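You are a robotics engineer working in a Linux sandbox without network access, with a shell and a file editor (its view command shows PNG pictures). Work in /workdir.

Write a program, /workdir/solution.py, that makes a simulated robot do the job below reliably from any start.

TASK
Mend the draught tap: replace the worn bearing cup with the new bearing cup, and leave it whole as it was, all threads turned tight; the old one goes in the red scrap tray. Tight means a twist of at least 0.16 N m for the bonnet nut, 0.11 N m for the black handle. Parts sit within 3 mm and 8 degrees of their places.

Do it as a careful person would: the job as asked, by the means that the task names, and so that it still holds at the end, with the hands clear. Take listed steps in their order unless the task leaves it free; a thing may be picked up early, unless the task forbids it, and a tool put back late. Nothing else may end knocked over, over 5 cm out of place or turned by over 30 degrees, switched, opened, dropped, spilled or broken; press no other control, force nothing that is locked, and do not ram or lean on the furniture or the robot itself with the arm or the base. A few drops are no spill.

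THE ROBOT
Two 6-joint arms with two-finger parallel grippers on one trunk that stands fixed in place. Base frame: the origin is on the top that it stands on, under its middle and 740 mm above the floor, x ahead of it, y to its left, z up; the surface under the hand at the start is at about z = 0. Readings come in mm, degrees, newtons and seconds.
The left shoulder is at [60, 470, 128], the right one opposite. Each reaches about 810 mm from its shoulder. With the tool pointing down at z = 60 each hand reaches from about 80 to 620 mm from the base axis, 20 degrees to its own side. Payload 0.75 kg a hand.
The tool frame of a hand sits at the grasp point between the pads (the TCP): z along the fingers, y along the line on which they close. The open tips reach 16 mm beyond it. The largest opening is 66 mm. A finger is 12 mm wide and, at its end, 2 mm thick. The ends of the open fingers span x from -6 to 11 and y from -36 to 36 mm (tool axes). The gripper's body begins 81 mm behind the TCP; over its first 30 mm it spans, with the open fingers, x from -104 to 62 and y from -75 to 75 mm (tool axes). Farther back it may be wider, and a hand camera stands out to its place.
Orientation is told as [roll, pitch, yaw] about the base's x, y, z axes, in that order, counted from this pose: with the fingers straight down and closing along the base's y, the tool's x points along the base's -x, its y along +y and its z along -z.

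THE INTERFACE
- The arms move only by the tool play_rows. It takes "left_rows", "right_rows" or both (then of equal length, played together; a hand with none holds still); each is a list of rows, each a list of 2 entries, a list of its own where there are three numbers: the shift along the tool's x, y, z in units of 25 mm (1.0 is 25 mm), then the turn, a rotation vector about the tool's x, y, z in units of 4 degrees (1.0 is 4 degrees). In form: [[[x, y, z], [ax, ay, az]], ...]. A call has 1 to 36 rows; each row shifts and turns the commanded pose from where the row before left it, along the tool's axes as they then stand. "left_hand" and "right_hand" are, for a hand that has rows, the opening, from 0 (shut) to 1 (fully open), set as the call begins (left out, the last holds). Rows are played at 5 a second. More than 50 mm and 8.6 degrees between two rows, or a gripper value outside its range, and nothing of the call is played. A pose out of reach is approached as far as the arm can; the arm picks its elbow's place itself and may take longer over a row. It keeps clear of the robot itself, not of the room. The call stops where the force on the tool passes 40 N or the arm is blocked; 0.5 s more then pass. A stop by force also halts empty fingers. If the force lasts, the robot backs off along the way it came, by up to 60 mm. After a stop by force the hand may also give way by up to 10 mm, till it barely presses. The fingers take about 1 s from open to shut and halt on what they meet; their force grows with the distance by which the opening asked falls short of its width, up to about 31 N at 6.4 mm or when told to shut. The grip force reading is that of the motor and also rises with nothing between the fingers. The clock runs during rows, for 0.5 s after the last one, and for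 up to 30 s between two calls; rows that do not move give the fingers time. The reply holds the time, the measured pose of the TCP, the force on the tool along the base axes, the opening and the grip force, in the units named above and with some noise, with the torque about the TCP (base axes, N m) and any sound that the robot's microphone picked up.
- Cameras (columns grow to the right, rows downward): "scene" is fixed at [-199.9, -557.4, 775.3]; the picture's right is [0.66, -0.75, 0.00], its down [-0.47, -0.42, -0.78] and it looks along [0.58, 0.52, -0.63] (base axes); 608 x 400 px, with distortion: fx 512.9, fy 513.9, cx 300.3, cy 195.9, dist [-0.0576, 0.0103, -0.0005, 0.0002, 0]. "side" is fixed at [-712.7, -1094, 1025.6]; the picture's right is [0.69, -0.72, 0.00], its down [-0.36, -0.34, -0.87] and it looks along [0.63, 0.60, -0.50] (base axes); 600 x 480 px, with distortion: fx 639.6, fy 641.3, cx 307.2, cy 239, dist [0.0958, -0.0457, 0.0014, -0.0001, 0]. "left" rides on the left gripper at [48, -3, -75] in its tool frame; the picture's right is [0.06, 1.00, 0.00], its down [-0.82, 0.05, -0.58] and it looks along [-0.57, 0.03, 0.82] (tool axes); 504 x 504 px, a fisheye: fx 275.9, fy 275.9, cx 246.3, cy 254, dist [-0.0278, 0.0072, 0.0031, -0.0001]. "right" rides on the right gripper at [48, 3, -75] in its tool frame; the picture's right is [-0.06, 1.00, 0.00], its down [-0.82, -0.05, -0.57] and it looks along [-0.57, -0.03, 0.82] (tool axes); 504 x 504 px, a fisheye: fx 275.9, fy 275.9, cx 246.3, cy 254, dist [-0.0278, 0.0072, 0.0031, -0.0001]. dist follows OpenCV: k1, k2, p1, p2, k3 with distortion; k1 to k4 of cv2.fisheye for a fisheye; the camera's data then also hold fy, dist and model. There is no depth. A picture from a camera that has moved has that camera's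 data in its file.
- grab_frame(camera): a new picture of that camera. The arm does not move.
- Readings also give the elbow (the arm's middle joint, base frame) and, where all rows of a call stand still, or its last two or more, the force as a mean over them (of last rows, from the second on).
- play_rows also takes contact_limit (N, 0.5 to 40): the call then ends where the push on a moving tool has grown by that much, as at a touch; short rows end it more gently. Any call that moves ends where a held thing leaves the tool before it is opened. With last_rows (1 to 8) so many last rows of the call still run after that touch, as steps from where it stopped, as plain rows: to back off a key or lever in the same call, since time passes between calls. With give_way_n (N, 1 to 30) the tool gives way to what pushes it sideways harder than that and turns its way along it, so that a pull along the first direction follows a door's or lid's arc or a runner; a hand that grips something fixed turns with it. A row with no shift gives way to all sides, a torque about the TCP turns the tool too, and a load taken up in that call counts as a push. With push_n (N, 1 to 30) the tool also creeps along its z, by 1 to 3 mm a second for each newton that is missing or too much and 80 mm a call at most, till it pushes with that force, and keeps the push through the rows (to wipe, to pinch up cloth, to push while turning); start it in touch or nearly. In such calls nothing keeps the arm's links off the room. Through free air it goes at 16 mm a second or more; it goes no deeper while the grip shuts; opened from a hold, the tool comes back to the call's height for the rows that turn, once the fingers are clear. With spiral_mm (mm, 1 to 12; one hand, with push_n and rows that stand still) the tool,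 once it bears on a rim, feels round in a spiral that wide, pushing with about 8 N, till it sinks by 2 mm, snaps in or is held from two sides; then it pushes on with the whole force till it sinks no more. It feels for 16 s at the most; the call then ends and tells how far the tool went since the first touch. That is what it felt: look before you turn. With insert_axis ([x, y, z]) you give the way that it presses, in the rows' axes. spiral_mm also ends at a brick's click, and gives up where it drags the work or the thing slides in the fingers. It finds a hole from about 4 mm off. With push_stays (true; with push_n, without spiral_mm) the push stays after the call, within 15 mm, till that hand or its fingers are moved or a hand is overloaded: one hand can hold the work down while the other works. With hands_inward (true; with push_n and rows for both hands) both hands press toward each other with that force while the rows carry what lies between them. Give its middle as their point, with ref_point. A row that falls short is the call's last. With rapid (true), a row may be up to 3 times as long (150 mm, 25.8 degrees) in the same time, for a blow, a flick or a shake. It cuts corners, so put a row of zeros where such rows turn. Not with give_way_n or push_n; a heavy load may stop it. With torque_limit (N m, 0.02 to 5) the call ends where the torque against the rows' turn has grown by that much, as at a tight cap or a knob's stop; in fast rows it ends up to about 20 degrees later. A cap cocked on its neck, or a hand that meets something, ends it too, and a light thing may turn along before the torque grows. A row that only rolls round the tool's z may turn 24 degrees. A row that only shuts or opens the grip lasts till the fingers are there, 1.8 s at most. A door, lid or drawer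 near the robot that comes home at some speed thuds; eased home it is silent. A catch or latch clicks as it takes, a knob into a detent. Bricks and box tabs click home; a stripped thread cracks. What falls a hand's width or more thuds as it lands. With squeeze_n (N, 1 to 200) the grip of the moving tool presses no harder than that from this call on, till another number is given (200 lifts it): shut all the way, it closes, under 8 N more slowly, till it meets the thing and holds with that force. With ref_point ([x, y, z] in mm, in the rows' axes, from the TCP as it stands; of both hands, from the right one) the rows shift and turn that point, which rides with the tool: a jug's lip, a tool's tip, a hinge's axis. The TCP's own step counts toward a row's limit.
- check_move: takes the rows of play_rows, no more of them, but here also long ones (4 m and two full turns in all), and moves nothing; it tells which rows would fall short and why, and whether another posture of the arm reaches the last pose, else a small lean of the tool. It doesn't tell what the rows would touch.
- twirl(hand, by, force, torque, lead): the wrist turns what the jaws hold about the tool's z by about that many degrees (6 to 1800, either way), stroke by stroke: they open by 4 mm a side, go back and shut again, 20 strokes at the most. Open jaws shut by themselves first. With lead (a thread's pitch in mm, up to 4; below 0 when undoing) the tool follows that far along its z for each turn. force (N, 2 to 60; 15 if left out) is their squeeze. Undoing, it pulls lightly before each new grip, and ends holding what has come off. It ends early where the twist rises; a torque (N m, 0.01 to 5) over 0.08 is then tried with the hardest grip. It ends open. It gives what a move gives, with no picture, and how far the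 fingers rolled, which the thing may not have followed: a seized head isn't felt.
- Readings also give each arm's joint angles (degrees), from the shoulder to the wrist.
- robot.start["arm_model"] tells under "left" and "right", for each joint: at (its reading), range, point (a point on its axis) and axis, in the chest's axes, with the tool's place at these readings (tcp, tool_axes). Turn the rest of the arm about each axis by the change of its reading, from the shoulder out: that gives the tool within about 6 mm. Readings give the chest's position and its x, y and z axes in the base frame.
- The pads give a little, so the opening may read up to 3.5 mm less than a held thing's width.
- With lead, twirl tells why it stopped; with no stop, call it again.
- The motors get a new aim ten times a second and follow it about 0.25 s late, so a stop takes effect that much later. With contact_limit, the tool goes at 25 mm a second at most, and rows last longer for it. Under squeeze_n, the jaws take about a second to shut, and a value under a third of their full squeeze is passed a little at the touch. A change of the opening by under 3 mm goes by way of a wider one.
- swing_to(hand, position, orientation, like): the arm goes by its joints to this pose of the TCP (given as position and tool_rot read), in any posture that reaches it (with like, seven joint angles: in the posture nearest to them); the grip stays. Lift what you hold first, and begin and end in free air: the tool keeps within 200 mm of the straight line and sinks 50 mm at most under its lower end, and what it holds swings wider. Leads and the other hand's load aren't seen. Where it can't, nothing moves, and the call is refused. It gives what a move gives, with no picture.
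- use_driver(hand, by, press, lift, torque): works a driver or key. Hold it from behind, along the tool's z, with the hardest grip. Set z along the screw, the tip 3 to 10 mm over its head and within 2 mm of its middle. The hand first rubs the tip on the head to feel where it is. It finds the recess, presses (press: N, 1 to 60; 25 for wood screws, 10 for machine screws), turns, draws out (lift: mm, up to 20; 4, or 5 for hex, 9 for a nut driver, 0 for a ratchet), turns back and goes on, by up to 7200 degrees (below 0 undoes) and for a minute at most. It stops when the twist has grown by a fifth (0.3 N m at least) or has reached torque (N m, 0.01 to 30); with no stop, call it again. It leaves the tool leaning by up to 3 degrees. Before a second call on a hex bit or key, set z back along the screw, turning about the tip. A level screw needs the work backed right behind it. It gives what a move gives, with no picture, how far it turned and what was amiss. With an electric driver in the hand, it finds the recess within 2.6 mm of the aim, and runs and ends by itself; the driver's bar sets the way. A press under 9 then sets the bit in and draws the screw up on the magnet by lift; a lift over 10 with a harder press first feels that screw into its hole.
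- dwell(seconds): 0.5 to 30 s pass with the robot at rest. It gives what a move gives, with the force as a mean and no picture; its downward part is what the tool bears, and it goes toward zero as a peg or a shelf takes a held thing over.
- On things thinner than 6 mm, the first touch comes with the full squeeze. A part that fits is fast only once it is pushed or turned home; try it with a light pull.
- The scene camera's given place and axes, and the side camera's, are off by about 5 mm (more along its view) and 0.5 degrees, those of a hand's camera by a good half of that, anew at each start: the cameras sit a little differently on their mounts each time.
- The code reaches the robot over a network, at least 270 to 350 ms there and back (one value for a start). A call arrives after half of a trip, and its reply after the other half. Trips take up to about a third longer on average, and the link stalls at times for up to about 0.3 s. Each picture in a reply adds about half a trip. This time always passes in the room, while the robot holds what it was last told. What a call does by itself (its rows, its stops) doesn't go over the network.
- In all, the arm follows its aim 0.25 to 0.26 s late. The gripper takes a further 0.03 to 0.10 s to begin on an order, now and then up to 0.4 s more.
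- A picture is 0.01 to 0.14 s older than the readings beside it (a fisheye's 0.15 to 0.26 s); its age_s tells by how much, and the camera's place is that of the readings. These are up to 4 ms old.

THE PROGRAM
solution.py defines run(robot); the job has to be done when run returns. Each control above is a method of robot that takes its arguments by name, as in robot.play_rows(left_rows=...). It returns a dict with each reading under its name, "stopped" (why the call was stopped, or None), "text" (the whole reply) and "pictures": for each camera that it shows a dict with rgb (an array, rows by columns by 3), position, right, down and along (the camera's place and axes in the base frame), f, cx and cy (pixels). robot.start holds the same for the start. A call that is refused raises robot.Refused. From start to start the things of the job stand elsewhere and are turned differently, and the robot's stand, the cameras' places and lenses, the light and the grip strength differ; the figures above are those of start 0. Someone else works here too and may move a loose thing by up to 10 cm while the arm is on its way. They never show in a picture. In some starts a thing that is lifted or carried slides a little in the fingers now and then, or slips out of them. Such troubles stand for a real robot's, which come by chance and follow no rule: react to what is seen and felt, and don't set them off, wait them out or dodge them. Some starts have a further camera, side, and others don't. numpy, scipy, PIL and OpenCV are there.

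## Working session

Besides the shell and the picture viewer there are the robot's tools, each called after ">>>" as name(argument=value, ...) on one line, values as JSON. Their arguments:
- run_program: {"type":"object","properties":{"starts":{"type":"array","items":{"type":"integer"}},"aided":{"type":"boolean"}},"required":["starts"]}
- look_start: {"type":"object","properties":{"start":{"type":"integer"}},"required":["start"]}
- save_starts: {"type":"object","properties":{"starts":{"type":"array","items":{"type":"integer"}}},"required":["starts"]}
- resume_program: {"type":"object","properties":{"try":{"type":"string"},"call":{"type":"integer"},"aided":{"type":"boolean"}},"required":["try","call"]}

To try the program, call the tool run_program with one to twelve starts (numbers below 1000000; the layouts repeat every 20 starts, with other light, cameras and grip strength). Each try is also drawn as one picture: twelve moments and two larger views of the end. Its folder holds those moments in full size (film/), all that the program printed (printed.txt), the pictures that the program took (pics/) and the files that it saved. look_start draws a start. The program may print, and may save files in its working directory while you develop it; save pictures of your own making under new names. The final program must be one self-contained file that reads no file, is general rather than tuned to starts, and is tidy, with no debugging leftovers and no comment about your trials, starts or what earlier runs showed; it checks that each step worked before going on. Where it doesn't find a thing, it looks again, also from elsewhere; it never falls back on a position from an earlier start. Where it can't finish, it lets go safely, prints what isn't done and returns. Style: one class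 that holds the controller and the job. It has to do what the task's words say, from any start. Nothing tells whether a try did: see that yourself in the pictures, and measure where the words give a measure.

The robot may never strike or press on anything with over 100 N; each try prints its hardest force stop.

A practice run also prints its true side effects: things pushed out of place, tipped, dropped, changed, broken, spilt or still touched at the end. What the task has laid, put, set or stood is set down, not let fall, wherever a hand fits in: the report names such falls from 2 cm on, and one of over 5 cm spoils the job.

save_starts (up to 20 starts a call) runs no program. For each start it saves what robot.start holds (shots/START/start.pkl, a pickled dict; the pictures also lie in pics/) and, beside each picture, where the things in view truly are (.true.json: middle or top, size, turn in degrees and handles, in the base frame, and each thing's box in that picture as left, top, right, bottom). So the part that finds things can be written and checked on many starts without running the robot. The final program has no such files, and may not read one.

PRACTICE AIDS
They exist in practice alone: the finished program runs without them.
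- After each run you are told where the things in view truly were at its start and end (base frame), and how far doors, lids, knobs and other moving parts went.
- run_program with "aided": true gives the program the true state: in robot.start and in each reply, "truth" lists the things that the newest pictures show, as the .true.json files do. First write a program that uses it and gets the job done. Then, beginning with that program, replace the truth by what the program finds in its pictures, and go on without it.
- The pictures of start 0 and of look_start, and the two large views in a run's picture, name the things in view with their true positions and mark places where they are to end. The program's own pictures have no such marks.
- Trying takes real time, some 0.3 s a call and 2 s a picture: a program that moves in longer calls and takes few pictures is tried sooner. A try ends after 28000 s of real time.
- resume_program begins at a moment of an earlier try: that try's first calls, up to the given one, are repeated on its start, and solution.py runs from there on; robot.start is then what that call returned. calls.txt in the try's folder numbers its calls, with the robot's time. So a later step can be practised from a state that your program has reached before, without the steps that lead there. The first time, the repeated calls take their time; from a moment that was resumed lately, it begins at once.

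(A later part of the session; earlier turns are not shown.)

```bash
cd /workdir; cat dev/hooks.py; cat dev/build.sh dev/sm.sh dev/lg.sh dev/endchk.py dev/ed.py; cat dev/s3.py; ls runs | tail -30
```

```text
import pickle, time, os, traceback
np.set_printoptions(linewidth=200, suppress=True, precision=1)
_fit_held, _confirm_part, _fit_upright = fit_held, confirm_part, fit_upright
DEV = None
_log = open('log.txt', 'w', buffering=1)
_print = print
_trace = open('trace.txt', 'w', buffering=1)
def print(*a, **k):
    _print(*a, **k, file=_log)
    if a and str(a[0]).startswith(('Trying', 'Giving', 'Not done', 'Traceback')): _print(*a)


def truth_foot(name):
    t = DEV.T.get(name)
    if t is None or DEV.origin is None: return None
    return np.r_[np.array(t['centre'][:2]) - DEV.origin, t['foot_top_z'][0]]


def fit_held(view, part, expected):
    hold, sup = _fit_held(view, part, expected)
    t = truth_foot(part.name) if part.name in view.truth else None
    print(f'    held {part.name} sup {sup:.2f} exp', expected[:3, 3], 'fit', hold[:3, 3], 'tilt %.1f' % np.degrees(difference(hold, expected)[1]), '' if t is None else f'true {apply(np.linalg.inv(view.tool), t)} tilt {DEV.T[part.name]["tilt"]}')
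    return hold, sup


def confirm_part(view, part, guesses):
    foot = _confirm_part(view, part, guesses)
    print(f'    find {part.name} near', guesses[0], '->', foot, 'true', truth_foot(part.name) if part.name in view.truth else '')
    return foot


def fit_upright(view, part, foot, reach, rise=0.3):
    f, sup = _fit_upright(view, part, foot, reach, rise)
    if part is LEVER or foot[2] > 50:
        t = DEV.T.get('ball lever' if part is LEVER else part.name, {})
        print(f'    fit {part.name}', f, 'sup %.2f' % sup, t.get('centre'), t.get('tilt'), t.get('yaw'))
    return f, sup


_how_it_lies = how_it_lies
def how_it_lies(views, part, near):
    r = _how_it_lies(views, part, near)
    t = DEV.T.get(part.name)
    print('    lies', part.name, 'near', near, '->', r, 'true', t and DEV.origin is not None and (np.r_[np.array(t['centre'][:2]) - DEV.origin, t['centre'][2]], t['tilt'], t['yaw']))
    return r


class Dev(TapMender):
    ncall = 0; t = 0; origin = None; depth = 0

    def __init__(self, robot):
        global DEV
        DEV = self; self.T = {}; self.stackname = []
        TapMender.__init__(self, robot)
        for t in robot.start.get('truth', []):
            if t['name'] in ('black handle', 'bonnet nut'): self.origin = np.array(t['centre'][:2])

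    def call(self, control, **a):
        r = TapMender.call(self, control, **a)
        self.ncall += 1; self.last = r
        if 'truth' in r: self.T.update({t['name']: t for t in r['truth']})
        if control != 'grab_frame':
            self.t = r['t']
            for arm in self.arms:
                if arm.name + '_rows' in a:
                    R = base_pose(arm, arm.errors)[:3, :3]; d = difference(arm.aim, arm.read)
                    _trace.write(f'{self.ncall} {"/".join(self.stackname[-2:])} {arm.name[0]} n={len(a[arm.name + "_rows"])} tool {self.tool(arm)[:3, 3]} aim-read {R @ d[3:]} rot {np.degrees(R @ d[:3])} op {arm.opening} F {r[arm.name + "_force"]} q {np.degrees(arm.joints)}\n')
            extra = [l for l in r['text'].split('\n') if not l.startswith(('left', 'right', 'chest', 't:', 'stops so far'))]
            if r['stopped'] or 'push_n' in a or any(l.strip() for l in extra):
                print(f'  ! [{self.ncall} t={r["t"]}]', {k: v for k, v in a.items() if 'rows' not in k}, ' '.join(extra)[:300])
                if r['stopped']:
                    for arm in self.arms:
                        if arm.name + '_rows' in a: print('    at', self.tool(arm)[:3, 3], 'open', arm.opening, 'ff', r[arm.name + '_finger_force'], 'F', r[arm.name + '_force'], 'T', r[arm.name + '_torque'], arm.part and self.T.get(arm.part.name))
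        return r

    def picture(self, arm):
        view = TapMender.picture(self, arm)
        view.raw = self.last['pictures'][arm.name]; view.truth = {t['name']: t for t in self.last.get('truth', [])}
        view.name = f'v{self.ncall:03d}_{arm.name[0]}_' + ([n for n in self.stackname if n not in ('lower_to', 'settle_at')] or [''])[-1]
        cv2.imwrite(view.name + '.png', view.raw['rgb'][:, :, ::-1])
        self.dump(arm, view)
        return view

    def dump(self, arm, view):
        pickle.dump(dict(pic={k: v for k, v in view.raw.items() if k != 'rgb'}, pose=view.pose, tool=getattr(view, 'tool', None), joints=view.joints, hand=arm.name,
                         opening=arm.opening, errors=arm.errors, bench=arm.bench, truth=list(view.truth.values()), origin=self.origin,
                         part=arm.part and arm.part.name, hold=arm.hold, places={p.name: f for p, f in self.places.items()}), open(view.name + '.pkl', 'wb'))

    def look(self, arm):
        view = TapMender.look(self, arm)
        self.dump(arm, view)
        if self.stackname[-1:] == ['study']: print(view.fit and (view.fit.support, round(float(np.linalg.norm(view.fit.change[3:])), 1)), end=' ')
        return view

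    def chart(self, view):
        TapMender.chart(self, view)
        im = np.dstack([np.clip(self.from_paper, 0, 255), np.clip(self.from_things * 2, 0, 255), 255 * (self.table_votes == 0)]).astype(np.uint8)
        cv2.imwrite('chart.png', cv2.resize(im[::-1, ::-1], None, fx=3, fy=3, interpolation=0))

    def roll(self, arm, degrees, pitch=0.0, pace=23.9, rest=0):
        TapMender.roll(self, arm, degrees, pitch, pace, rest)
        if rest: print(f'{degrees:.0f}:{100 * arm.twist:.0f}'.replace('-12:', ''), end=' '); self.turned -= degrees
        elif pitch: print('    stroke', self.tool(arm)[:3, 3], 'Tz', arm.twist, 'open', arm.opening)

    def sightings(self, shapes, views):
        r = TapMender.sightings(self, shapes, views)
        t = self.T.get(shapes[0].name)
        print('    sightings', shapes[0].name, len(views), *r, 'true', t and self.origin is not None and (np.r_[np.array(t['centre'][:2]) - self.origin, t['centre'][2]], t['tilt']))
        return r

    def lower_to(self, arm, pose, *a, **k):
        n = self.ncall
        o = TapMender.lower_to(self, arm, pose, *a, **k)
        print(f'    lower n={self.ncall - n}', pose[:3, 3], 'miss', difference(pose, self.tool(arm)) * [57, 57, 57, 1, 1, 1], 'droop', arm.droop[3:], 'drag', arm.drag[3:], 'lean %.1f' % lean_of(pose))
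        return o

    def feel_down(self, arm, most):
        n = self.ncall; z = self.foot(arm)
        ok = TapMender.feel_down(self, arm, most)
        print(f'    feel n={self.ncall - n}', z, '->', self.foot(arm), 'F', self.last[arm.name + '_force'])
        return ok

    def feel_round(self, arm, pose, height):
        n = self.ncall; z = self.foot(arm)
        try: TapMender.feel_round(self, arm, pose, height)
        finally: print(f'    round n={self.ncall - n}', z, '->', self.foot(arm) if arm.part else None, 'F', self.last.get(arm.name + '_force'))

    def tighten(self, arm, run):
        self.turned = 0
        try: TapMender.tighten(self, arm, run)
        finally: print('\n    TURNED', round(self.turned), 'at', self.tool(arm)[:3, 3], [(k, self.T[k]['foot_top_z'][0], self.T[k]['yaw'], self.T[k]['tilt']) for k in (arm.part and arm.part.name, 'ball lever') if k in self.T])

    def grip(self, arm, part, foot, view=None):
        p0 = self.tool(arm)[:3, 3]
        try: TapMender.grip(self, arm, part, foot, view)
        finally:
            if self.stackname[-1] != 'regrip': print(f'    grip {part.name} open', arm.opening, 'force', self.last[arm.name + '_finger_force'], 'hold', arm.hold[:3, 3] if arm.part else None, 'crept', self.tool(arm)[:3, 3] - p0)


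def traced(name, loud):
    f = getattr(Dev, name)
    def g(self, *a, **k):
        if loud: print(f'{"  " * (loud - 1)}{name} [{self.ncall} t={self.t:.0f}]', *[getattr(x, 'name', x) for x in a if not callable(x)])
        self.stackname.append(name)
        try: return f(self, *a, **k)
        finally: self.stackname.pop()
    g.__name__ = name
    setattr(Dev, name, g)


for _n, _l in dict(orient=1, study=1, strip=1, scrap=1, refit=1, straighten=1, take_off=2, put_aside=2, pick_up=2, close_in=2, thread_on=2, tighten=2, start_thread=0, find_lever=0,
                   set_down=2, regrip=0, lower_to=0, settle_at=0, travel=0, rise=0, feel_down=0, feel_round=0, check_hold=0, reach_round=0, seek_tray=0, recover=1, give_up=1, look_over=2, examine=2, turn_over=2, stand_up=2).items():
    if hasattr(TapMender, _n): traced(_n, _l)


def run(robot):
    s = Dev(robot)
    try:
        try: s.mend()
        except (Mishap, Unfinished, robot.Refused) as e:
            print(traceback.format_exc()); s.give_up(e)
    except Exception: print(traceback.format_exc())
    print('end', s.ncall, s.t, 'cpu %.0f' % time.process_time())
#!/bin/bash
# build.sh [extra] : development build with logging ; build.sh final : the clean program
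cd /workdir
if [ "$1" = final ]; then cat src/*.py > solution.py; else cat src/*.py dev/hooks.py ${1:+dev/$1} > solution.py; fi
python3 -c "import ast;ast.parse(open('solution.py').read())"; python3 -m pyflakes solution.py 2>/dev/null | head
#!/bin/bash
# short summary of runs
for d in /workdir/runs/$1*; do echo "== $(basename $d)"; grep -h -A1 '^  ! ' $d/log.txt | grep -v '^--' | cut -c1-250 | head -${2:-12}; grep -h 'Trying\|Giving\|Not done\|TURNED\|Error\|round n=[1-9]\|-> None\|fit black\|end [0-9]' $d/log.txt | sed 's/  */ /g; s/\[ /[/g' | cut -c1-200; done
#!/bin/bash
# lg.sh dir [from] : condensed log
sed -n "/${2:-.}/,\$p" /workdir/runs/$1/log.txt | grep -v '^  ! .*} stops so far[^a-z]*the hardest at [0-9]* N *$' | sed 's/  */ /g; s/\[ /[/g; s/-12 //g; s/\] \[0\./ ./g' | cut -c1-${3:-260}
import sys,glob,pickle,numpy as np
for d in sorted(glob.glob('/workdir/runs/'+sys.argv[1]+'*')):
    T={}
    for f in sorted(glob.glob(d+'/v*.pkl'),key=lambda f:int(f.split('/v')[-1].split('_')[0])):
        p=pickle.load(open(f,'rb'))
        for t in p['truth']: T[t['name']]=(t,f.split('/')[-1][:4])
    o=p['origin']
    print(d[-11:],'; '.join(f"{n.split()[-1] if 'worn' not in n else 'worn'} {np.round(np.array(T[n][0]['centre'][:2])-o).astype(int).tolist()} z{T[n][0]['foot_top_z'][0]:.0f} t{T[n][0]['tilt']} {T[n][1]}" for n in ('new bearing cup','friction washer','bonnet nut','brass collar','black handle','ball lever') if n in T))
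import glob
def rep(old,new,count=1):
    hits=[f for f in sorted(glob.glob('/workdir/src/*.py')) if old in open(f).read()]
    assert len(hits)==1,(hits,old)
    s=open(hits[0]).read(); assert count==0 or s.count(old)==count,(s.count(old),old)
    open(hits[0],'w').write(s.replace(old,new))
def redef(name,new,indent=''):
    """replace a whole def (with its body) by new text"""
    import re
    pat=re.compile(r'^'+indent+r'def '+name+r'\(.*?(?=^\n*'+indent+r'(?:def |class |# ---)|^\n*def |\Z)',re.S|re.M)
    hits=[f for f in sorted(glob.glob('/workdir/src/*.py')) if pat.search(open(f).read())]
    assert len(hits)==1,(hits,name)
    s=open(hits[0]).read(); m=pat.search(s)
    open(hits[0],'w').write(s[:m.start()]+(new.strip('\n')+'\n' if new.strip() else '')+(s[m.end():] if new.strip() else s[m.end():].lstrip('\n')))
def meth(name,new): redef(name,new,'    ')
import glob,re,numpy as np
np.set_printoptions(linewidth=200,suppress=True,precision=1)
def load(f):
    R=[]
    for l in open(f):
        m=re.match(r'(\d+) (\S+) (\w) n=(\d+) tool \[(.*?)\] aim-read \[(.*?)\] rot \[(.*?)\] op (\S+) F \[(.*?)\] q \[(.*?)\]',l)
        g=m.groups(); v=lambda s:np.array(s.replace(',',' ').split(),float)
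        R.append(dict(k=int(g[0]),ctx=g[1],h=g[2],n=int(g[3]),p=v(g[4]),d=v(g[5]),F=v(g[8]),q=v(g[9]),run=f.split('/')[-2]))
    return R
if __name__=='__main__':
    A=[load(f) for f in sorted(glob.glob('/workdir/runs/03[0-2]*/trace.txt')+glob.glob('/workdir/runs/029*/trace.txt'))]
    S={}
    for R in A:
        for i,r in enumerate(R[:-4]):
            if r['ctx']=='lower_to/settle_at' and R[i+1]['ctx'].endswith('/lower_to') and R[i+3]['ctx']==R[i+1]['ctx']:
                s=np.array([1,1 if r['h']=='l' else -1,1])
                S.setdefault(R[i+1]['ctx'],[]).append([(R[i+j]['d']-r['d'])*s for j in (1,2,3)]+[(R[i+1]['p']-r['p'])*s])
    for c,v in S.items():
        v=np.array(v); print(c,len(v),'mean',*v.mean(0),'sd',*v.std(0))
    # feel_down endings
    E={}
    for R in A:
        for i,r in enumerate(R[:-1]):
            if r['ctx'].endswith('feel_down') and R[i+1]['ctx']!=r['ctx']:
                j=i
                while R[j-1]['ctx']==r['ctx']: j-=1
                E.setdefault(r['ctx'],[]).append((R[i-1]['F'][2],[x['F'][2] for x in R[j-1:i]],r['run'],r['k']))
    for c,v in E.items():
        f=np.array([x[0] for x in v]); print(c,len(f),np.percentile(f,[0,2,5,10,25,50,75,90,98,100]))
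        for x in sorted(v)[:14]: print('   ',x[2],x[3],np.array(x[1]))
        f=np.array([x[1][0] for x in v]); print('  first',np.percentile(f,[0,2,5,10,25,50,75,90,98,100]))
030_start63
030_start64
030_start65
030_start67
030_start68
030_start76
031_start68
031_start70
031_start71
031_start72
031_start73
031_start74
031_start75
031_start77
031_start78
031_start79
031_start88
031_start96
032_start80
032_start81
032_start82
032_start83
032_start84
032_start85
032_start86
032_start87
032_start89
032_start90
032_start91
032_start92
```

```bash
cd /workdir; dev/sm.sh 032 | head -200; python3 dev/s3.py | cut -c1-220
```

```text
== 032_start80
 find new bearing cup near [56.2 -94.9 -0.1] -> None true [-23. -115. 0.]
 TURNED 1148 at [0.5 0.3 112.7] [('bonnet nut', 93.0, -93.0, 0), ('ball lever', 72.0, -90.0, 0)]
 TURNED 1464 at [0.1 0.9 180.9] [('black handle', 137.0, -84.0, 0), ('ball lever', 72.0, -90.0, 0)]
 fit black handle [0.3 -0.1 136.6] sup 0.71 [345.0, 70.0, 174.0] 0 -83.0
end 510 1070.0 cpu 62
== 032_start81
 round n=2 [0.7 -1.4 99.6] -> [0.1 -0.1 94.4] F [0.4, -0.4, 0.6]
 TURNED 1080 at [0.3 -0.1 115. ] [('bonnet nut', 93.0, -34.0, 0), ('ball lever', 72.0, -90.0, 0)]
 round n=6 [-1.4 -2.2 150.1] -> [-1.6 0.7 138.4] F [-1.0, 4.6, -2.2]
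 TURNED 1460 at [0.7 0.7 181.1] [('black handle', 137.0, -78.0, 2), ('ball lever', 72.0, -93.0, 2)]
 fit black handle [-0.7 2.8 136.6] sup 0.72 [244.0, 23.0, 174.0] 2 -78.0
 fit black handle [-0.6 1.6 136.5] sup 0.67 [245.0, 22.0, 174.0] 1 -77.0
end 572 1204.2 cpu 69
== 032_start82
 find new bearing cup near [48.6 -146.4 -0.1] -> None true [99. -217. 0.]
 round n=8 [0.3 -3.2 152. ] -> [-0.1 -1.3 151.7] F [-1.1, 2.9, 5.0]
Trying again: the friction washer does not go down the lever.
 round n=8 [-0.5 -2.9 151.9] -> [-0.7 -1.5 151.9] F [-3.1, 5.2, 2.4]
Trying again: the friction washer does not go down the lever.
 TURNED 1084 at [-1. -0.1 114.1] [('bonnet nut', 93.0, -46.0, 0), ('ball lever', 72.0, -92.0, 0)]
 TURNED 1460 at [0.4 0.3 182.7] [('black handle', 137.0, -84.0, 0), ('ball lever', 72.0, -94.0, 0)]
 fit black handle [0.3 -0.3 136.5] sup 0.75 [345.0, 70.0, 174.0] 0 -83.0
end 623 1290.2 cpu 84
== 032_start83
 round n=2 [-0.5 -0.4 100.3] -> [0.2 -0.2 96.3] F [2.0, 1.5, 1.3]
 find friction washer near [-144.3 -143.9 0.2] -> None true [-86. -203. 0.]
 round n=2 [-0.2 -1.9 102.1] -> [0.5 0.1 101.7] F [-1.8, -3.0, 0.2]
Trying again: the bonnet nut does not go down the lever.
 round n=3 [2.4 2.5 103. ] -> [-0.2 -0.9 98.8] F [0.6, 1.3, 3.6]
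 TURNED 1088 at [-0.3 0.5 113.8] [('bonnet nut', 93.0, 35.0, 0), ('ball lever', 72.0, -89.0, 0)]
 TURNED 1484 at [-0.3 0.4 180. ] [('black handle', 137.0, 22.0, 1), ('ball lever', 72.0, -90.0, 0)]
 fit black handle [-1.3 -1.3 136.4] sup 0.86 [344.0, -31.0, 174.0] 1 23.0
end 539 1103.6 cpu 72
== 032_start84
Trying again: the brass collar left the fingers.
 TURNED 1080 at [-1.7 -0.6 115. ] [('bonnet nut', 93.0, -54.0, 0), ('ball lever', 72.0, -90.0, 0)]
 TURNED 1468 at [0.4 -0.7 183.1] [('black handle', 137.0, -91.0, 0), ('ball lever', 72.0, -90.0, 0)]
 fit black handle [0.3 0. 136.5] sup 0.72 [345.0, 70.0, 174.0] 0 -91.0
end 511 1062.0 cpu 61
== 032_start85
 TURNED 1140 at [-0.5 -0.4 114.7] [('bonnet nut', 93.0, -49.0, 0), ('ball lever', 72.0, -90.0, 0)]
 TURNED 1464 at [-0.4 0.2 181.9] [('black handle', 136.0, -31.0, 1), ('ball lever', 72.0, -90.0, 0)]
 fit black handle [-0. 0.7 136.2] sup 0.81 [245.0, -30.0, 174.0] 0 -30.0
end 471 974.0 cpu 57
== 032_start86
  ! [347 t=710.9] {} stopped in row 4 (left hand): the force on the tool passed its limit at 54 N (the readings are from after the stop); the commanded pose is now the measured one
    at [-185.2  135.6   46.8] open 61.7 ff 0.4 F [-0.4, 2.6, 1.0] T [-0.04, 0.02, 0.0] None
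Trying again: the left arm was stopped: stopped in row 4 (left hand): the force on the tool passed its limit at 54 N (the readings are from after the stop); the commanded pose is now the measured one.
 TURNED 1084 at [-0.4 0.1 114.9] [('bonnet nut', 93.0, -24.0, 0), ('ball lever', 72.0, -90.0, 0)]
 TURNED 1464 at [-0.1 0.5 181.3] [('black handle', 137.0, -89.0, 0), ('ball lever', 72.0, -95.0, 0)]
 fit black handle [0.1 -0.2 136.3] sup 0.73 [345.0, 70.0, 174.0] 0 -89.0
end 557 1152.1 cpu 82
== 032_start87
 round n=2 [0. 0.3 100.6] -> [0.2 0.9 95.2] F [1.0, 0.2, 0.9]
 round n=8 [0.7 -3. 151.2] -> [-1.4 -0.5 151.3] F [-2.5, 2.2, 6.2]
Trying again: the friction washer does not go down the lever.
 round n=2 [0.7 -0.3 147.2] -> [-0.4 0.7 139.5] F [0.3, -1.6, -0.2]
 TURNED 1080 at [-1.4 -0.2 116.7] [('bonnet nut', 93.0, -40.0, 0), ('ball lever', 72.0, -90.0, 0)]
 TURNED 1464 at [-0.3 -1.1 184.5] [('black handle', 136.0, -90.0, 1), ('ball lever', 72.0, -90.0, 0)]
 fit black handle [0. 0.2 136.6] sup 0.77 [345.0, 70.0, 174.0] 0 -90.0
end 565 1219.5 cpu 76
== 032_start89
 TURNED 1076 at [0.4 -0.3 115.4] [('bonnet nut', 94.0, 17.0, 0), ('ball lever', 72.0, -90.0, 0)]
 TURNED 1464 at [-0.1 0.2 182.1] [('black handle', 137.0, -33.0, 0), ('ball lever', 72.0, -90.0, 0)]
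 fit black handle [-0.3 0.2 136.2] sup 0.76 [245.0, -30.0, 174.0] 0 -33.0
end 463 970.5 cpu 55
== 032_start90
 round n=2 [-0.3 0.9 100.3] -> [-0.3 0.8 96.6] F [-0.9, 3.2, -0.4]
 TURNED 1084 at [0.4 0.6 113.8] [('bonnet nut', 93.0, -46.0, 0), ('ball lever', 72.0, -90.0, 0)]
 TURNED 1464 at [0.1 -0.3 182.8] [('black handle', 136.0, -89.0, 0), ('ball lever', 72.0, -90.0, 0)]
 fit black handle [0.2 -0.5 136.4] sup 0.63 [345.0, 70.0, 174.0] 0 -89.0
end 532 1106.2 cpu 66
== 032_start91
Trying again: the tray did not stay put.
Trying again: something is in the way of the new bearing cup.
 round n=8 [0.1 1.2 101. ] -> [-0.3 1.4 102.3] F [-0.8, 0.9, 0.0]
Trying again: the new bearing cup does not go down the lever.
 round n=3 [0.3 -0.8 101.7] -> [-0. 0.6 95.4] F [2.6, -5.4, 6.0]
 round n=2 [1.4 -2. 121.3] -> [-0.5 1.5 115.7] F [0.4, -0.4, 0.3]
 round n=3 [2.5 -2.6 103.3] -> [-0. 0.9 99. ] F [-0.7, 0.6, -2.7]
 TURNED 1080 at [-2.7 -0.4 117.3] [('bonnet nut', 93.0, -28.0, 0), ('ball lever', 72.0, -90.0, 0)]
 TURNED 1472 at [0. 0.1 185.1] [('black handle', 136.0, -90.0, 1), ('ball lever', 72.0, -90.0, 0)]
 fit black handle [0.9 -0.6 136.7] sup 0.80 [346.0, 19.0, 174.0] 1 -89.0
end 750 1575.6 cpu 122
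== 032_start92
  ! [100 t=217.4] {} stopped in row 1 (right hand): the force on the tool passed its limit at 44 N (the readings are from after the stop); the commanded pose is now the measured one
    at [-196.4 -168.6   15.4] open 19.4 ff 31.4 F [0.0, 0.4, 1.9] T [0.05, 0.05, 0.01] {'name': 'brass collar', 'centre': [45.0, -201.0, 6.0], 'size': [20.0, 20.0, 12.0], 'yaw': -135.0, 'tilt': 0, 'foot_top_z': [0.0, 12.0]}
Trying again: the right arm was stopped: stopped in row 1 (right hand): the force on the tool passed its limit at 44 N (the readings are from after the stop); the commanded pose is now the measured on
 round n=2 [0.4 -1. 101.3] -> [0.3 -1.1 96.1] F [-1.1, 0.6, 1.3]
 TURNED 1076 at [1.5 -1.3 116.3] [('bonnet nut', 94.0, 72.0, 0), ('ball lever', 72.0, -90.0, 0)]
 TURNED 1464 at [-0. -0.6 182.2] [('black handle', 137.0, -34.0, 0), ('ball lever', 72.0, -90.0, 0)]
 fit black handle [-0.1 0. 136.1] sup 0.81 [245.0, -30.0, 174.0] 0 -33.0
end 512 1053.4 cpu 62
set_down/lower_to 291 mean [-1.3  1.9 -5.2] [-1.5  2.4 -5.7] [-1.4  2.5 -5.7] [ 0.5 -1.8 -9.5] sd [1.4 1.4 1.9] [1.6 1.3 2.1] [1.8 1.4 2. ] [1.9 1.8 4.2]
reach_round/lower_to 189 mean [-0.8  1.2 -1.9] [-0.5  0.5 -3.7] [-0.6  0.6 -5.3] [ -0.7   1.3 -12.8] sd [1.2 0.9 3.6] [1.4 1.2 3.9] [1.5 1.4 3.3] [1.  1.4 4. ]
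close_in/lower_to 351 mean [-1.2  2.3 -5.7] [-1.3  2.7 -6. ] [-1.2  2.7 -5.9] [ 0.4 -1.1 -7.3] sd [1.5 1.3 2. ] [1.6 1.2 1.9] [1.7 1.4 1.9] [1.2 1.5 3.2]
thread_on/lower_to 239 mean [-0.6  1.3  0.7] [-0.4  0.5 -0.3] [-0.6  0.4 -1.5] [ -0.5   1.2 -19.1] sd [1.3 1.  3.1] [1.4 1.4 3.5] [1.6 1.5 3.7] [ 1.   1.1 10.8]
turn_over/lower_to 5 mean [-0.6  2.4 -3.8] [-0.2  2.6 -3.8] [ 0.1  2.8 -3.8] [-1.  -0.1 -7.7] sd [1.2 1.1 0.3] [1.9 1.4 0.4] [2.2 1.6 0.9] [1.4 1.3 3.4]
set_down/feel_down 290 [ 0.4  1.7  6.3  8.5 10.2 12.9 16.9 20.4 26.8 37.6]
    031_start68 183 [1.4 1.3 0.5 0.4]
    032_start91 341 [-1.3 -1.  -0.5  0.6]
    029_start48 102 [1.5 1.2 1.9 0.9 1.5 2.  0.8 0.7]
    029_start48 71 [2.  2.  1.8 0.9 0.9 2.  1.  1.2]
    029_start48 132 [1.6 1.3 1.2 0.9 0.9 1.8 0.8 1.3]
    029_start48 117 [0.9 1.7 1.2 2.  0.9 1.9 1.5 1.6]
    029_start48 87 [0.6 1.7 1.5 2.3 0.9 2.  1.5 1.2 1.7]
    031_start96 195 [3.3 0.3 2.1]
    030_start60 183 [1.  1.3 0.8 2.7]
    030_start76 201 [1.4 2.5 0.7 4.  3.8]
    030_start46 187 [-0.1  0.3 -0.3  2.4  3.9]
    029_start57 185 [1.2 1.5 1.4 4.7 4.4]
    031_start79 184 [0.6 4.9 5.  6. ]
    029_start51 323 [0.2 0.5 0.6 0.7 4.9 6.1]
  first [-1.3 -0.1  0.3  0.7  1.1  1.5  1.9  2.3  2.7  3.4]
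thread_on/feel_down 234 [ 2.   4.   4.4  5.1  6.7 10.2 12.  13.3 14.4 16.5]
    030_start76 404 [0.8 2.  0.5 0.8 2. ]
    031_start70 437 [0.4 1.  3. ]
    029_start56 511 [0.9 1.3 0.6 1.6 3.4]
    029_start55 374 [1.4 3.  3.4]
    029_start53 436 [1.2 3.2 3.9]
    032_start83 448 [1.2 1.9 3.1 4.1]
    029_start51 517 [1.7 1.7 4.1]
    032_start87 473 [1.  3.4 4.2]
    031_start75 396 [1.  4.4 4.2]
    032_start80 423 [1.5 0.8 0.2 2.5 4.2]
    031_start68 492 [1.9 4.7 4.3]
    032_start83 307 [0.8 1.8 3.6 4.4]
    031_start71 366 [1.7 1.8 3.8 4.4]
    032_start82 538 [0.7 2.7 4.6]
  first [-0.7  0.   0.4  0.7  1.3  1.9  2.7  4.1  7.5  9.9]
```

```bash
cd /workdir; t() { awk -v a=$2 -v b=$3 '$1>=a && $1<=b' runs/$1/trace.txt | sed 's/  */ /g; s/\[ /[/g' | cut -c1-210; echo; }; t 032_start92 92 102; t 032_start91 333 345; grep -n 'round n=8' -B8 runs/032_start91/log.txt | cut -c1-200; grep -n 'thread_on\|feel_round' runs/032_start91/trace.txt | head -30 | sed 's/  */ /g; s/\[ /[/g' | cut -c1-210
```

```text
92 set_down/feel_down r n=1 tool [-197.3 -170.6 24.7] aim-read [-2.1 -2.2 -2.4] rot [-0.4 0.6 0.5] op 19.2 F [-0.3, 0.2, 2.5] q [93.6 -0.7 134.2 -6.3 47.3 47.9]
93 set_down/feel_down r n=1 tool [-197.2 -170. 22.7] aim-read [-2.1 -2.8 -2.9] rot [-0.4 0.6 0.5] op 19.2 F [-0.2, 0.8, 8.1] q [93.6 -0.3 134.2 -6.4 46.9 48. ]
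94 set_down/feel_down r n=1 tool [-197.2 -169.8 22.6] aim-read [-2.1 -3. -5.3] rot [-0.4 0.6 0.5] op 19.2 F [-0.4, -3.6, 13.4] q [93.6 -0.3 134.2 -6.4 46.9 48. ]
95 set_down/feel_down r n=1 tool [-197. -169.6 21.9] aim-read [-2.2 -3.2 -7.1] rot [-0.7 0.6 0.4] op 19.2 F [0.3, -3.9, 20.6] q [93.6 -0.3 134.4 -6.4 46.4 48. ]
96 set_down/feel_down r n=1 tool [-196.7 -169.2 19.5] aim-read [-2.4 -3.6 -7.2] rot [-0.8 0.6 0.3] op 19.7 F [0.8, -4.7, 19.9] q [93.6 0.1 134.5 -6.6 45.8 48. ]
97 set_down/feel_down r n=1 tool [-196.6 -168.8 17.2] aim-read [-2.4 -4. -7.4] rot [-0.8 0.6 0.2] op 19.6 F [1.8, -4.9, 19.9] q [93.6 0.5 134.6 -6.6 45.3 48. ]
98 set_down/feel_down r n=1 tool [-196.3 -168.7 15.5] aim-read [-2.6 -4.2 -8.2] rot [-0.7 0.7 0.1] op 19.4 F [0.5, -6.1, 24.4] q [93.6 0.9 134.6 -6.8 45. 48. ]
99 set_down/feel_down r n=1 tool [-196.3 -168.6 15.5] aim-read [-2.6 -4.2 -10.7] rot [-0.8 0.6 0.1] op 19.4 F [-0.8, -9.6, 36.2] q [93.5 0.8 134.7 -6.7 44.9 47.9]
100 set_down/feel_down r n=1 tool [-196.4 -168.6 15.4] aim-read [-2.5 -4.2 -13.1] rot [-0.8 0.6 0.1] op 19.4 F [0.0, 0.4, 1.9] q [93.5 0.8 134.7 -6.7 44.9 47.9]
101 recover/rise r n=5 tool [-198.3 -169.8 67.8] aim-read [1.9 3.7 4.8] rot [1.1 -0.2 -0.1] op 19.4 F [-0.3, 0.5, -4.0] q [93.6 -6.5 130.4 -5.8 56.8 47. ]
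102 put_aside/travel r n=2 tool [-198. -173.9 75.2] aim-read [0.3 3.3 5. ] rot [1.1 0.2 -0. ] op 19.4 F [0.0, 0.4, -3.3] q [93.6 -7.3 129.6 -5.9 59.6 47.1]

333 lower_to/settle_at r n=17 tool [-168.6 61.9 43.5] aim-read [-1.3 0.9 8. ] rot [1.3 -0.1 0. ] op 16.9 F [0.2, 0.5, -0.5] q [78.6 54.3 37.6 -1.2 91.6 2.1]
334 lower_to/settle_at r n=16 tool [-168.9 64.6 54.1] aim-read [-1.8 -0.5 5.5] rot [1. 0.1 0. ] op 16.9 F [0.0, 2.5, -0.6] q [78.6 53.4 37.4 -1.1 91.5 2.1]
335 set_down/lower_to r n=4 tool [-170.2 61.6 32.2] aim-read [-1.8 -0.1 10. ] rot [1. 0.2 -0. ] op 16.9 F [1.3, 7.8, -0.7] q [78.6 53.1 42. -0.9 87.5 2.1]
336 set_down/lower_to r n=1 tool [-170.4 61.1 32.5] aim-read [-1. 1.7 9.4] rot [1.4 0.1 0. ] op 16.9 F [-0.5, 0.1, -0.6] q [78.6 53.2 41.8 -0.9 87.8 2.1]
337 set_down/lower_to r n=1 tool [-170.1 61.9 33.1] aim-read [-0.5 2.5 6.6] rot [1.3 0.1 0. ] op 16.9 F [-1.2, -6.3, -1.3] q [78.6 53.1 41.9 -0.9 87.5 2.1]
338 set_down/feel_down r n=1 tool [-170. 63. 33.6] aim-read [-0.6 1.4 3.6] rot [1.1 0.2 0. ] op 16.9 F [-2.7, -7.7, -1.0] q [78.6 53.2 41.5 -0.9 87.5 2.1]
339 set_down/feel_down r n=1 tool [-169.5 65.1 33.6] aim-read [-1.1 -0.7 1.1] rot [0.5 0.3 0. ] op 16.9 F [0.7, 2.8, -0.5] q [78.6 53.3 41.5 -0.9 87. 2.1]
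340 set_down/feel_down r n=1 tool [-169.3 65.5 32.5] aim-read [-1.3 -1.1 -0.2] rot [0.3 0.4 0. ] op 16.9 F [0.6, 1.6, 0.6] q [78.6 53.2 41.8 -0.9 86.5 2.1]
341 set_down/feel_down r n=1 tool [-169.7 63.4 33.8] aim-read [-0.9 1. 4.4] rot [0.9 0.2 0. ] op 16.9 F [-2.1, -6.4, -1.6] q [78.6 53.1 41.7 -0.9 87.3 2.1]
342 recover/rise r n=4 tool [-169.5 59.7 62.3] aim-read [-2.5 1.3 15.4] rot [1.7 -0. -0. ] op 16.9 F [0.4, 5.0, -1.4] q [78.6 52.1 38.2 -1.1 92.5 2.1]
343 put_aside/travel r n=19 tool [-115.2 -184.2 95.5] aim-read [-0. -3.4 -5.3] rot [-0.8 0.4 0.1] op 16.9 F [0.1, 0.6, 1.4] q [61.2 4.1 110.8 -0.3 65.4 -0.6]
345 lower_to/settle_at r n=17 tool [-115.2 -187.7 55.8] aim-read [0. 0.1 1.3] rot [-0.2 -0.3 0.3] op 16.9 F [1.0, 1.7, -0.5] q [60.6 7.7 114.7 0.3 58.4 -1.3]

171-    held new bearing cup sup 0.93 exp [ 3.7  0.  15. ] fit [ 3.8 -0.  23.4] tilt -3.4 true [ 2.2 -0.8 25.4] tilt 1
172-    held new bearing cup sup 0.95 exp [ 3.7  0.  25. ] fit [ 3.3 -0.  24.5] tilt -2.7 true [ 2.2 -0.8 25.4] tilt 1
173-  thread_on [414 t=867] left [-0.1  0.5  0. ]
174-    held new bearing cup sup 0.74 exp [ 3.3 -0.  14.5] fit [ 4.5  0.  23.1] tilt -1.8 true [ 1.6 -0.  26.8] tilt 3
175-    held new bearing cup sup 0.67 exp [ 3.3 -0.  24.5] fit [ 3.6  0.1 25.5] tilt 0.2 true [ 1.6 -0.  26.8] tilt 3
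176-    lower n=7 [ -0.4  -3.8 177.4] miss [ 0.2  0.7 -0.2 -1.1 -2.4 -5.2] droop [-1.4  1.2 11.1] drag [ 1.2  0.7 -7.2] lean 1.5
177-    round n=0 [  0.8   1.7 146.1] -> [  0.8   1.7 146.1] F [-3.3, 5.9, -1.0]
178-    feel n=4 [  1.4  -0.2 103.3] -> [  0.1   1.2 101. ] F [-1.6, 0.7, -1.0]
179:    round n=8 [  0.1   1.2 101. ] -> [ -0.3   1.4 102.3] F [-0.8, 0.9, 0.0]
318:415 thread_on/travel l n=20 tool [-74.7 -4.4 198.9] aim-read [2.5 -1.2 -1.2] rot [-0.2 0.1 0.2] op 16.6 F [-4.2, 10.7, -4.0] q [66.8 33.8 46.2 -2.9 101.3 -22.6]
319:417 refit/thread_on l n=4 tool [-4.4 -4.5 198.4] aim-read [1.1 0.4 0.6] rot [-0.3 -0.3 0.4] op 16.6 F [-5.1, 9.3, -3.3] q [59.9 41.5 32.4 -3. 103.8 -29.7]
324:422 thread_on/lower_to l n=3 tool [0.4 -2. 182.6] aim-read [-0.3 4. 8.8] rot [-0.6 -0.5 0.3] op 16.6 F [4.8, -12.2, 2.7] q [59.8 42.3 34.2 -4.1 102.8 -30. ]
325:423 thread_on/lower_to l n=1 tool [-0.4 -0.6 186.4] aim-read [-0.3 1.3 1.9] rot [-0.4 -0.3 0.2] op 16.6 F [-5.2, 7.6, -3.4] q [59.7 42.2 33.6 -4. 103.6 -29.9]
326:424 thread_on/lower_to l n=2 tool [0.7 -1.4 182.5] aim-read [-1.4 -0.4 -1.4] rot [-0. 0.2 0.2] op 16.6 F [-2.9, 6.5, -2.1] q [59.7 42.2 34.3 -4.1 102.9 -30. ]
327:425 refit/thread_on l n=6 tool [0.5 -2.7 171.5] aim-read [-1.6 -0.8 -3.6] rot [0.4 0.2 0.2] op 16.6 F [-3.3, 5.9, -1.0] q [59.7 42.7 35.6 -3.8 101.8 -30. ]
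328:426 refit/thread_on l n=9 tool [1.3 -4.9 128.6] aim-read [-2.2 0.9 -1.6] rot [-0.4 -0.2 0.2] op 16.6 F [3.7, -6.5, 7.9] q [59.7 42.6 44.2 -3.8 94.3 -29.8]
329:427 thread_on/feel_down l n=1 tool [1.2 -4.8 128.5] aim-read [-2.1 0.8 -4. ] rot [-0.1 -0.1 0.2] op 16.6 F [3.1, -5.6, 7.6] q [59.7 42.1 45. -3.7 93.6 -29.7]
330:428 thread_on/feel_down l n=1 tool [1.1 -4.6 128.3] aim-read [-2. 0.6 -6.4] rot [0. -0. 0.2] op 16.6 F [2.9, -5.5, 10.2] q [59.7 41.9 45.4 -3.8 93.2 -29.7]
331:429 thread_on/feel_down l n=1 tool [0.9 -4.4 128.1] aim-read [-1.8 0.5 -8.7] rot [0.3 0.1 0.3] op 16.6 F [2.1, -3.3, 11.6] q [59.7 41.4 46.3 -3.7 92.5 -29.8]
332:430 thread_on/feel_down l n=1 tool [0.1 -3.4 126.4] aim-read [-1. -0.7 -0.9] rot [-0.1 -0.2 0.3] op 16.6 F [-1.6, 0.7, -1.0] q [59.7 41.5 46.4 -3.6 92.8 -29.8]
333:431 thread_on/feel_round l n=8 tool [0.5 -4.6 129.8] aim-read [0.2 -0.9 -0.5] rot [-0.4 -0.3 0.2] op 16.6 F [-5.6, 9.6, -2.7] q [59.7 41.4 46. -3.6 92.8 -29.7]
334:432 thread_on/feel_round l n=8 tool [0.4 -5.7 130.1] aim-read [1. -0.5 -0.7] rot [-0.6 -0.4 0.2] op 16.6 F [-7.0, 11.7, -1.6] q [59.7 42. 44.9 -3.6 93.5 -29.7]
335:433 thread_on/feel_round l n=8 tool [-0.2 -6. 130.1] aim-read [2.4 -0.9 -0.7] rot [-0.7 -0.4 0.2] op 16.6 F [-6.7, 10.9, -1.1] q [59.8 42.1 44.8 -3.6 93.7 -29.6]
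336:434 thread_on/feel_round l n=8 tool [-0.2 -5.9 130.5] aim-read [3.1 -1.7 -1.1] rot [-0.6 -0.4 0.4] op 16.6 F [-7.1, 10.3, -0.4] q [59.8 41.9 45. -3.6 93.6 -29.8]
337:435 thread_on/feel_round l n=8 tool [-0.2 -6.1 130.2] aim-read [3.8 -2.2 -0.8] rot [-0.8 -0.5 0.4] op 16.6 F [-8.2, 14.0, -2.3] q [59.8 42.3 44.4 -3.6 94. -29.8]
338:436 thread_on/feel_round l n=8 tool [0. -6. 129.3] aim-read [4.3 -3. 0.1] rot [-1. -0.6 0.4] op 16.6 F [-7.3, 11.3, -1.8] q [59.8 42.5 44.1 -3.6 94.2 -29.8]
339:437 thread_on/feel_round l n=8 tool [0.4 -6.4 129.2] aim-read [4.6 -3.3 0.2] rot [-1.2 -0.7 0.5] op 16.6 F [-9.0, 15.0, -0.3] q [59.8 43. 43.3 -3.6 94.8 -30. ]
340:438 thread_on/feel_round l n=16 tool [-0.4 -3. 127.7] aim-read [-1. -0.4 1.6] rot [-0.3 -0.3 0.5] op 16.6 F [-0.8, 0.9, 0.0] q [59.6 40.7 47.8 -3.5 91.7 -29.9]
374:484 thread_on/travel l n=22 tool [-73.8 -3.9 198.8] aim-read [2. -0.1 -0.3] rot [-0.4 -0. 0.5] op 16.7 F [-4.8, 9.6, -3.3] q [66.7 32.9 47.8 -2.8 99.8 -23. ]
375:486 refit/thread_on l n=4 tool [-4.5 -3.2 197.8] aim-read [1.8 0.4 -0. ] rot [-0.5 -0.2 0.2] op 16.7 F [-5.8, 9.5, -3.8] q [59.8 42.2 31.3 -2.7 105. -29.6]
380:491 thread_on/lower_to l n=4 tool [-0.1 -0.1 182.8] aim-read [-2.5 2.1 -1.6] rot [0.2 0. 0.6] op 16.7 F [1.4, -1.6, 1.5] q [59.3 42.2 34.3 -3. 103.3 -30.2]
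381:492 thread_on/lower_to l n=1 tool [-1. 0.9 180.4] aim-read [-2.2 -0.9 -2.7] rot [0.1 -0.1 0.5] op 16.7 F [-3.8, 7.7, -2.3] q [59.2 42.2 34.7 -2.8 103.4 -30.2]
382:493 thread_on/lower_to l n=1 tool [-0.4 -0.5 175.5] aim-read [-2.5 -2.4 -1.4] rot [-0.3 -0.3 0.3] op 16.7 F [-5.8, 9.7, -3.4] q [59.3 42.9 34.5 -2.9 103.3 -30. ]
383:494 refit/thread_on l n=5 tool [-0.2 -4.8 162.6] aim-read [-2.9 0.7 1.1] rot [-0.2 -0.2 0.4] op 16.7 F [3.6, -5.2, 2.9] q [59.5 43. 36.8 -2.9 100.6 -30. ]
384:495 refit/thread_on l n=9 tool [0.3 -4.9 127.1] aim-read [-2.9 0.1 -4.4] rot [-0.4 -0.3 0.2] op 16.7 F [2.6, -3.6, 9.9] q [59.4 41.9 45.7 -2.9 93.1 -29.8]
385:496 thread_on/feel_down l n=1 tool [0.3 -4.8 127.1] aim-read [-2.9 0. -6.9] rot [-0.3 -0.2 0.2] op 16.7 F [2.7, -1.8, 10.7] q [59.4 41.7 46. -2.9 92.8 -29.8]
386:497 thread_on/feel_down l n=1 tool [0.3 -4.6 127. ] aim-read [-3. -0.1 -9.3] rot [-0.1 -0. 0.2] op 16.7 F [0.6, -1.7, 11.8] q [59.5 41.3 46.7 -3. 92.2 -29.7]
387:498 thread_on/feel_down l n=1 tool [0.3 -4.4 126.8] aim-read [-3. -0.3 -11.7] rot [0.1 0.1 0.1] op 16.7 F [2.0, -0.8, 13.5] q [59.5 41. 47.2 -3. 91.7 -29.6]
388:499 thread_on/feel_down l n=1 tool [0. -4.2 126.6] aim-read [-2.6 -0.6 -5.5] rot [0.1 0.1 0.1] op 16.7 F [-4.6, 10.3, 1.8] q [59.5 40.9 47.5 -3. 91.6 -29.6]
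```

```bash
cd /workdir; grep -n 'thread_on' runs/032_start82/log.txt; dev/lg.sh 032_start82 'refit.*washer' 220 | head -70
```

```text
107:  thread_on [259 t=538] left [-0.3  0.4  0. ]
124:  thread_on [298 t=609] left [ 0.  -0.3  0. ]
153:  thread_on [358 t=743] left [-0.2 -0.3  0. ]
182:  thread_on [417 t=873] left [ 0.1 -0.2  0. ]
201:  thread_on [455 t=947] left [ 0.  -0.5  0. ]
223:  thread_on [525 t=1090] left [ 0.  -0.5  0. ]
248:  thread_on [559 t=1153] left [-0.4  0.1  0. ]
refit [279 t=572] friction washer
 fit lever [0.2 -0.3 0. ] sup 0.62 [345.0, 70.0, 111.0] 0 -90.0
 fit lever [0. 0.7 -0.1] sup 0.81 [345.0, 70.0, 111.0] 0 -90.0
 fit lever [-0.2 -0.4 -0. ] sup 0.67 [345.0, 70.0, 111.0] 0 -90.0
 pick_up [287 t=582] friction washer
 close_in [287 t=582] friction washer [107.1 109.4 0.2] None
 find friction washer near [107.1 109.4 0.2] -> [107.6 110. 0. ] true [107. 109. 0.]
 lower n=5 [108.6 111.7 17. ] miss [-0.1 0.1 -0.2 0.2 0.4 -0.6] droop [3.1 1. 5.4] drag [-3. 0.6 -7.2] lean 0.0
 find friction washer near [107.6 110. 0. ] -> [106.8 109.8 0.3] true [107. 109. 0.]
 grip friction washer open 20.9 force 30.5 hold [1.8 0. 16.7] crept [0.9 -0.7 -0.3]
 held friction washer sup 0.90 exp [1.8 0. 16.7] fit [2.5 0.1 14.9] tilt 2.3 true [2.2 -0.3 16.7] tilt 2
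 thread_on [298 t=609] left [0. -0.3 0. ]
 held friction washer sup 0.90 exp [2.5 0.1 14.9] fit [2.5 0.1 14.8] tilt 0.3 true [2. -0.3 16.5] tilt 3
 lower n=5 [-0.1 -2.2 166.9] miss [-0.5 -0.3 -0.3 1. -0.6 -1.1] droop [1.2 0. 3.6] drag [-1.4 -0.3 -0.1] lean 2.7
 round n=8 [0.3 -3.2 152. ] -> [-0.1 -1.3 151.7] F [-1.1, 2.9, 5.0]
Trying again: the friction washer does not go down the lever.
recover [315 t=654] friction washer
 put_aside [316 t=656] left
 held friction washer sup 0.94 exp [2.5 0.1 14.8] fit [2.6 0.1 14.8] tilt 0.8 true [1.7 0.1 16.8] tilt 2
 set_down [318 t=664] left [105. 110. 0.] 60
 lower n=5 [106. 111.4 21.9] miss [0.5 0.3 -0.1 -0.3 0.5 -1.6] droop [4.1 1.2 4.7] drag [-3.3 -0.1 -6. ] lean 3.5
 feel n=6 [105.4 109.4 8.6] -> [106.1 108.6 2.7] F [0.4, 0.1, 6.8]
 find friction washer near [106.1 108.6 0. ] -> [107.5 109.6 -0.1] true [107. 109. 0.]
refit [332 t=686] friction washer
 fit lever [-0.1 -0.6 0.1] sup 0.67 [345.0, 70.0, 111.0] 0 -92.0
 fit lever [-0.3 0.7 -0.1] sup 0.76 [345.0, 70.0, 111.0] 0 -92.0
 fit lever [-0.2 -0.3 0.1] sup 0.67 [345.0, 70.0, 111.0] 0 -92.0
 pick_up [340 t=703] friction washer
 look_over [340 t=703] left friction washer [107.5 109.6 -0.1]
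 sightings friction washer 1 [107. 110. 0.] true (array([107., 109., 4.]), 0)
 stand_up [342 t=708] friction washer [107. 110. 0.]
 examine [342 t=708] left friction washer [107. 110. 0.]
 sightings friction washer 3 [107. 110. 0.] true (array([107., 109., 4.]), 0)
 lies friction washer near [107. 110. 0.] -> (array([108. , 109. , 3.5]), array([0., 0., 1.])) true (array([107., 109., 4.]), 0, 60.0)
 close_in [348 t=721] friction washer [108. 109. 0.] None
 find friction washer near [108. 109. 0.] -> [108. 109.4 0.2] true [107. 109. 0.]
 lower n=4 [109. 111.2 17.2] miss [0.1 0.2 -0. 0. 0.5 -0.2] droop [5.1 1.2 6.1] drag [-3.4 0.9 -8.7] lean 0.0
 find friction washer near [108. 109.4 0.2] -> [106.7 109.8 0.5] true [107. 109. 0.]
 grip friction washer open 20.8 force 30.6 hold [1.2 0. 16.3] crept [0. -0.5 -0.2]
 held friction washer sup 0.90 exp [1.2 0. 16.3] fit [2. 0.1 14.4] tilt 2.4 true [1.7 0.1 16.5] tilt 1
 thread_on [358 t=743] left [-0.2 -0.3 0. ]
 held friction washer sup 0.92 exp [2. 0.1 14.4] fit [2.1 0.1 14.3] tilt 0.7 true [1.9 -0.4 16.2] tilt 3
 lower n=5 [-0.4 -1.6 166.4] miss [-0.3 -0.4 0.1 1.8 0.2 0.4] droop [2.3 -0.6 5. ] drag [-1.2 0.7 -0.2] lean 3.0
 round n=8 [-0.5 -2.9 151.9] -> [-0.7 -1.5 151.9] F [-3.1, 5.2, 2.4]
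Trying again: the friction washer does not go down the lever.
recover [375 t=788] friction washer
 put_aside [376 t=789] left
 held friction washer sup 0.92 exp [2.1 0.1 14.3] fit [2.2 0.1 14.1] tilt 0.5 true [1.9 0.1 16.8] tilt 2
 set_down [378 t=798] left [105. 110. 0.] 60
 lower n=4 [105.8 111.1 21.2] miss [0.2 0.3 0.2 -0.7 0.4 -1.2] droop [4.7 0.9 4.8] drag [-1.8 3.2 -6.3] lean 3.5
 feel n=6 [105.8 109.6 8.2] -> [105.3 110. 3.6] F [-0.6, 0.1, 8.2]
 find friction washer near [105.3 110. 0. ] -> [106.5 110.9 -0. ] true [106. 110. 0.]
refit [391 t=816] friction washer
 fit lever [0.2 -0.2 0.1] sup 0.69 [345.0, 70.0, 111.0] 0 -92.0
 fit lever [-0.2 0.6 -0.1] sup 0.79 [345.0, 70.0, 111.0] 0 -92.0
 fit lever [0.1 -0.3 0.2] sup 0.79 [345.0, 70.0, 111.0] 0 -92.0
 pick_up [399 t=833] friction washer
 look_over [399 t=833] left friction washer [106.5 110.9 -0. ]
 sightings friction washer 1 [106. 111. 0.] true (array([106., 110., 4.]), 0)
 stand_up [401 t=839] friction washer [106. 111. 0.]
 examine [401 t=839] left friction washer [106. 111. 0.]
 sightings friction washer 3 [106. 111. 0.] true (array([106., 110., 4.]), 0)
 lies friction washer near [106. 111. 0.] -> (array([106. , 111. , 3.5]), array([0., 0., 1.])) true (array([106., 110., 4.]), 0, 61.0)
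 close_in [407 t=852] friction washer [106. 111. 0.] None
 find friction washer near [106. 111. 0.] -> [106.3 110.8 0.1] true [106. 110. 0.]
 lower n=4 [107.3 112.5 17.1] miss [-0.2 -0.3 0.1 1.3 -0.7 -0.5] droop [5. 1.5 6.4] drag [0.2 2.6 -7.1] lean 0.0
 find friction washer near [106.3 110.8 0.1] -> [105.7 111.2 0.5] true [106. 110. 0.]
 grip friction washer open 20.7 force 31.1 hold [2. 0. 16.8] crept [2.4 -0.8 -0.1]
 held friction washer sup 0.90 exp [2. 0. 16.8] fit [2.9 0.1 14.4] tilt 2.0 true [2.8 -0.9 17.6] tilt 2
 thread_on [417 t=873] left [0.1 -0.2 0. ]
```

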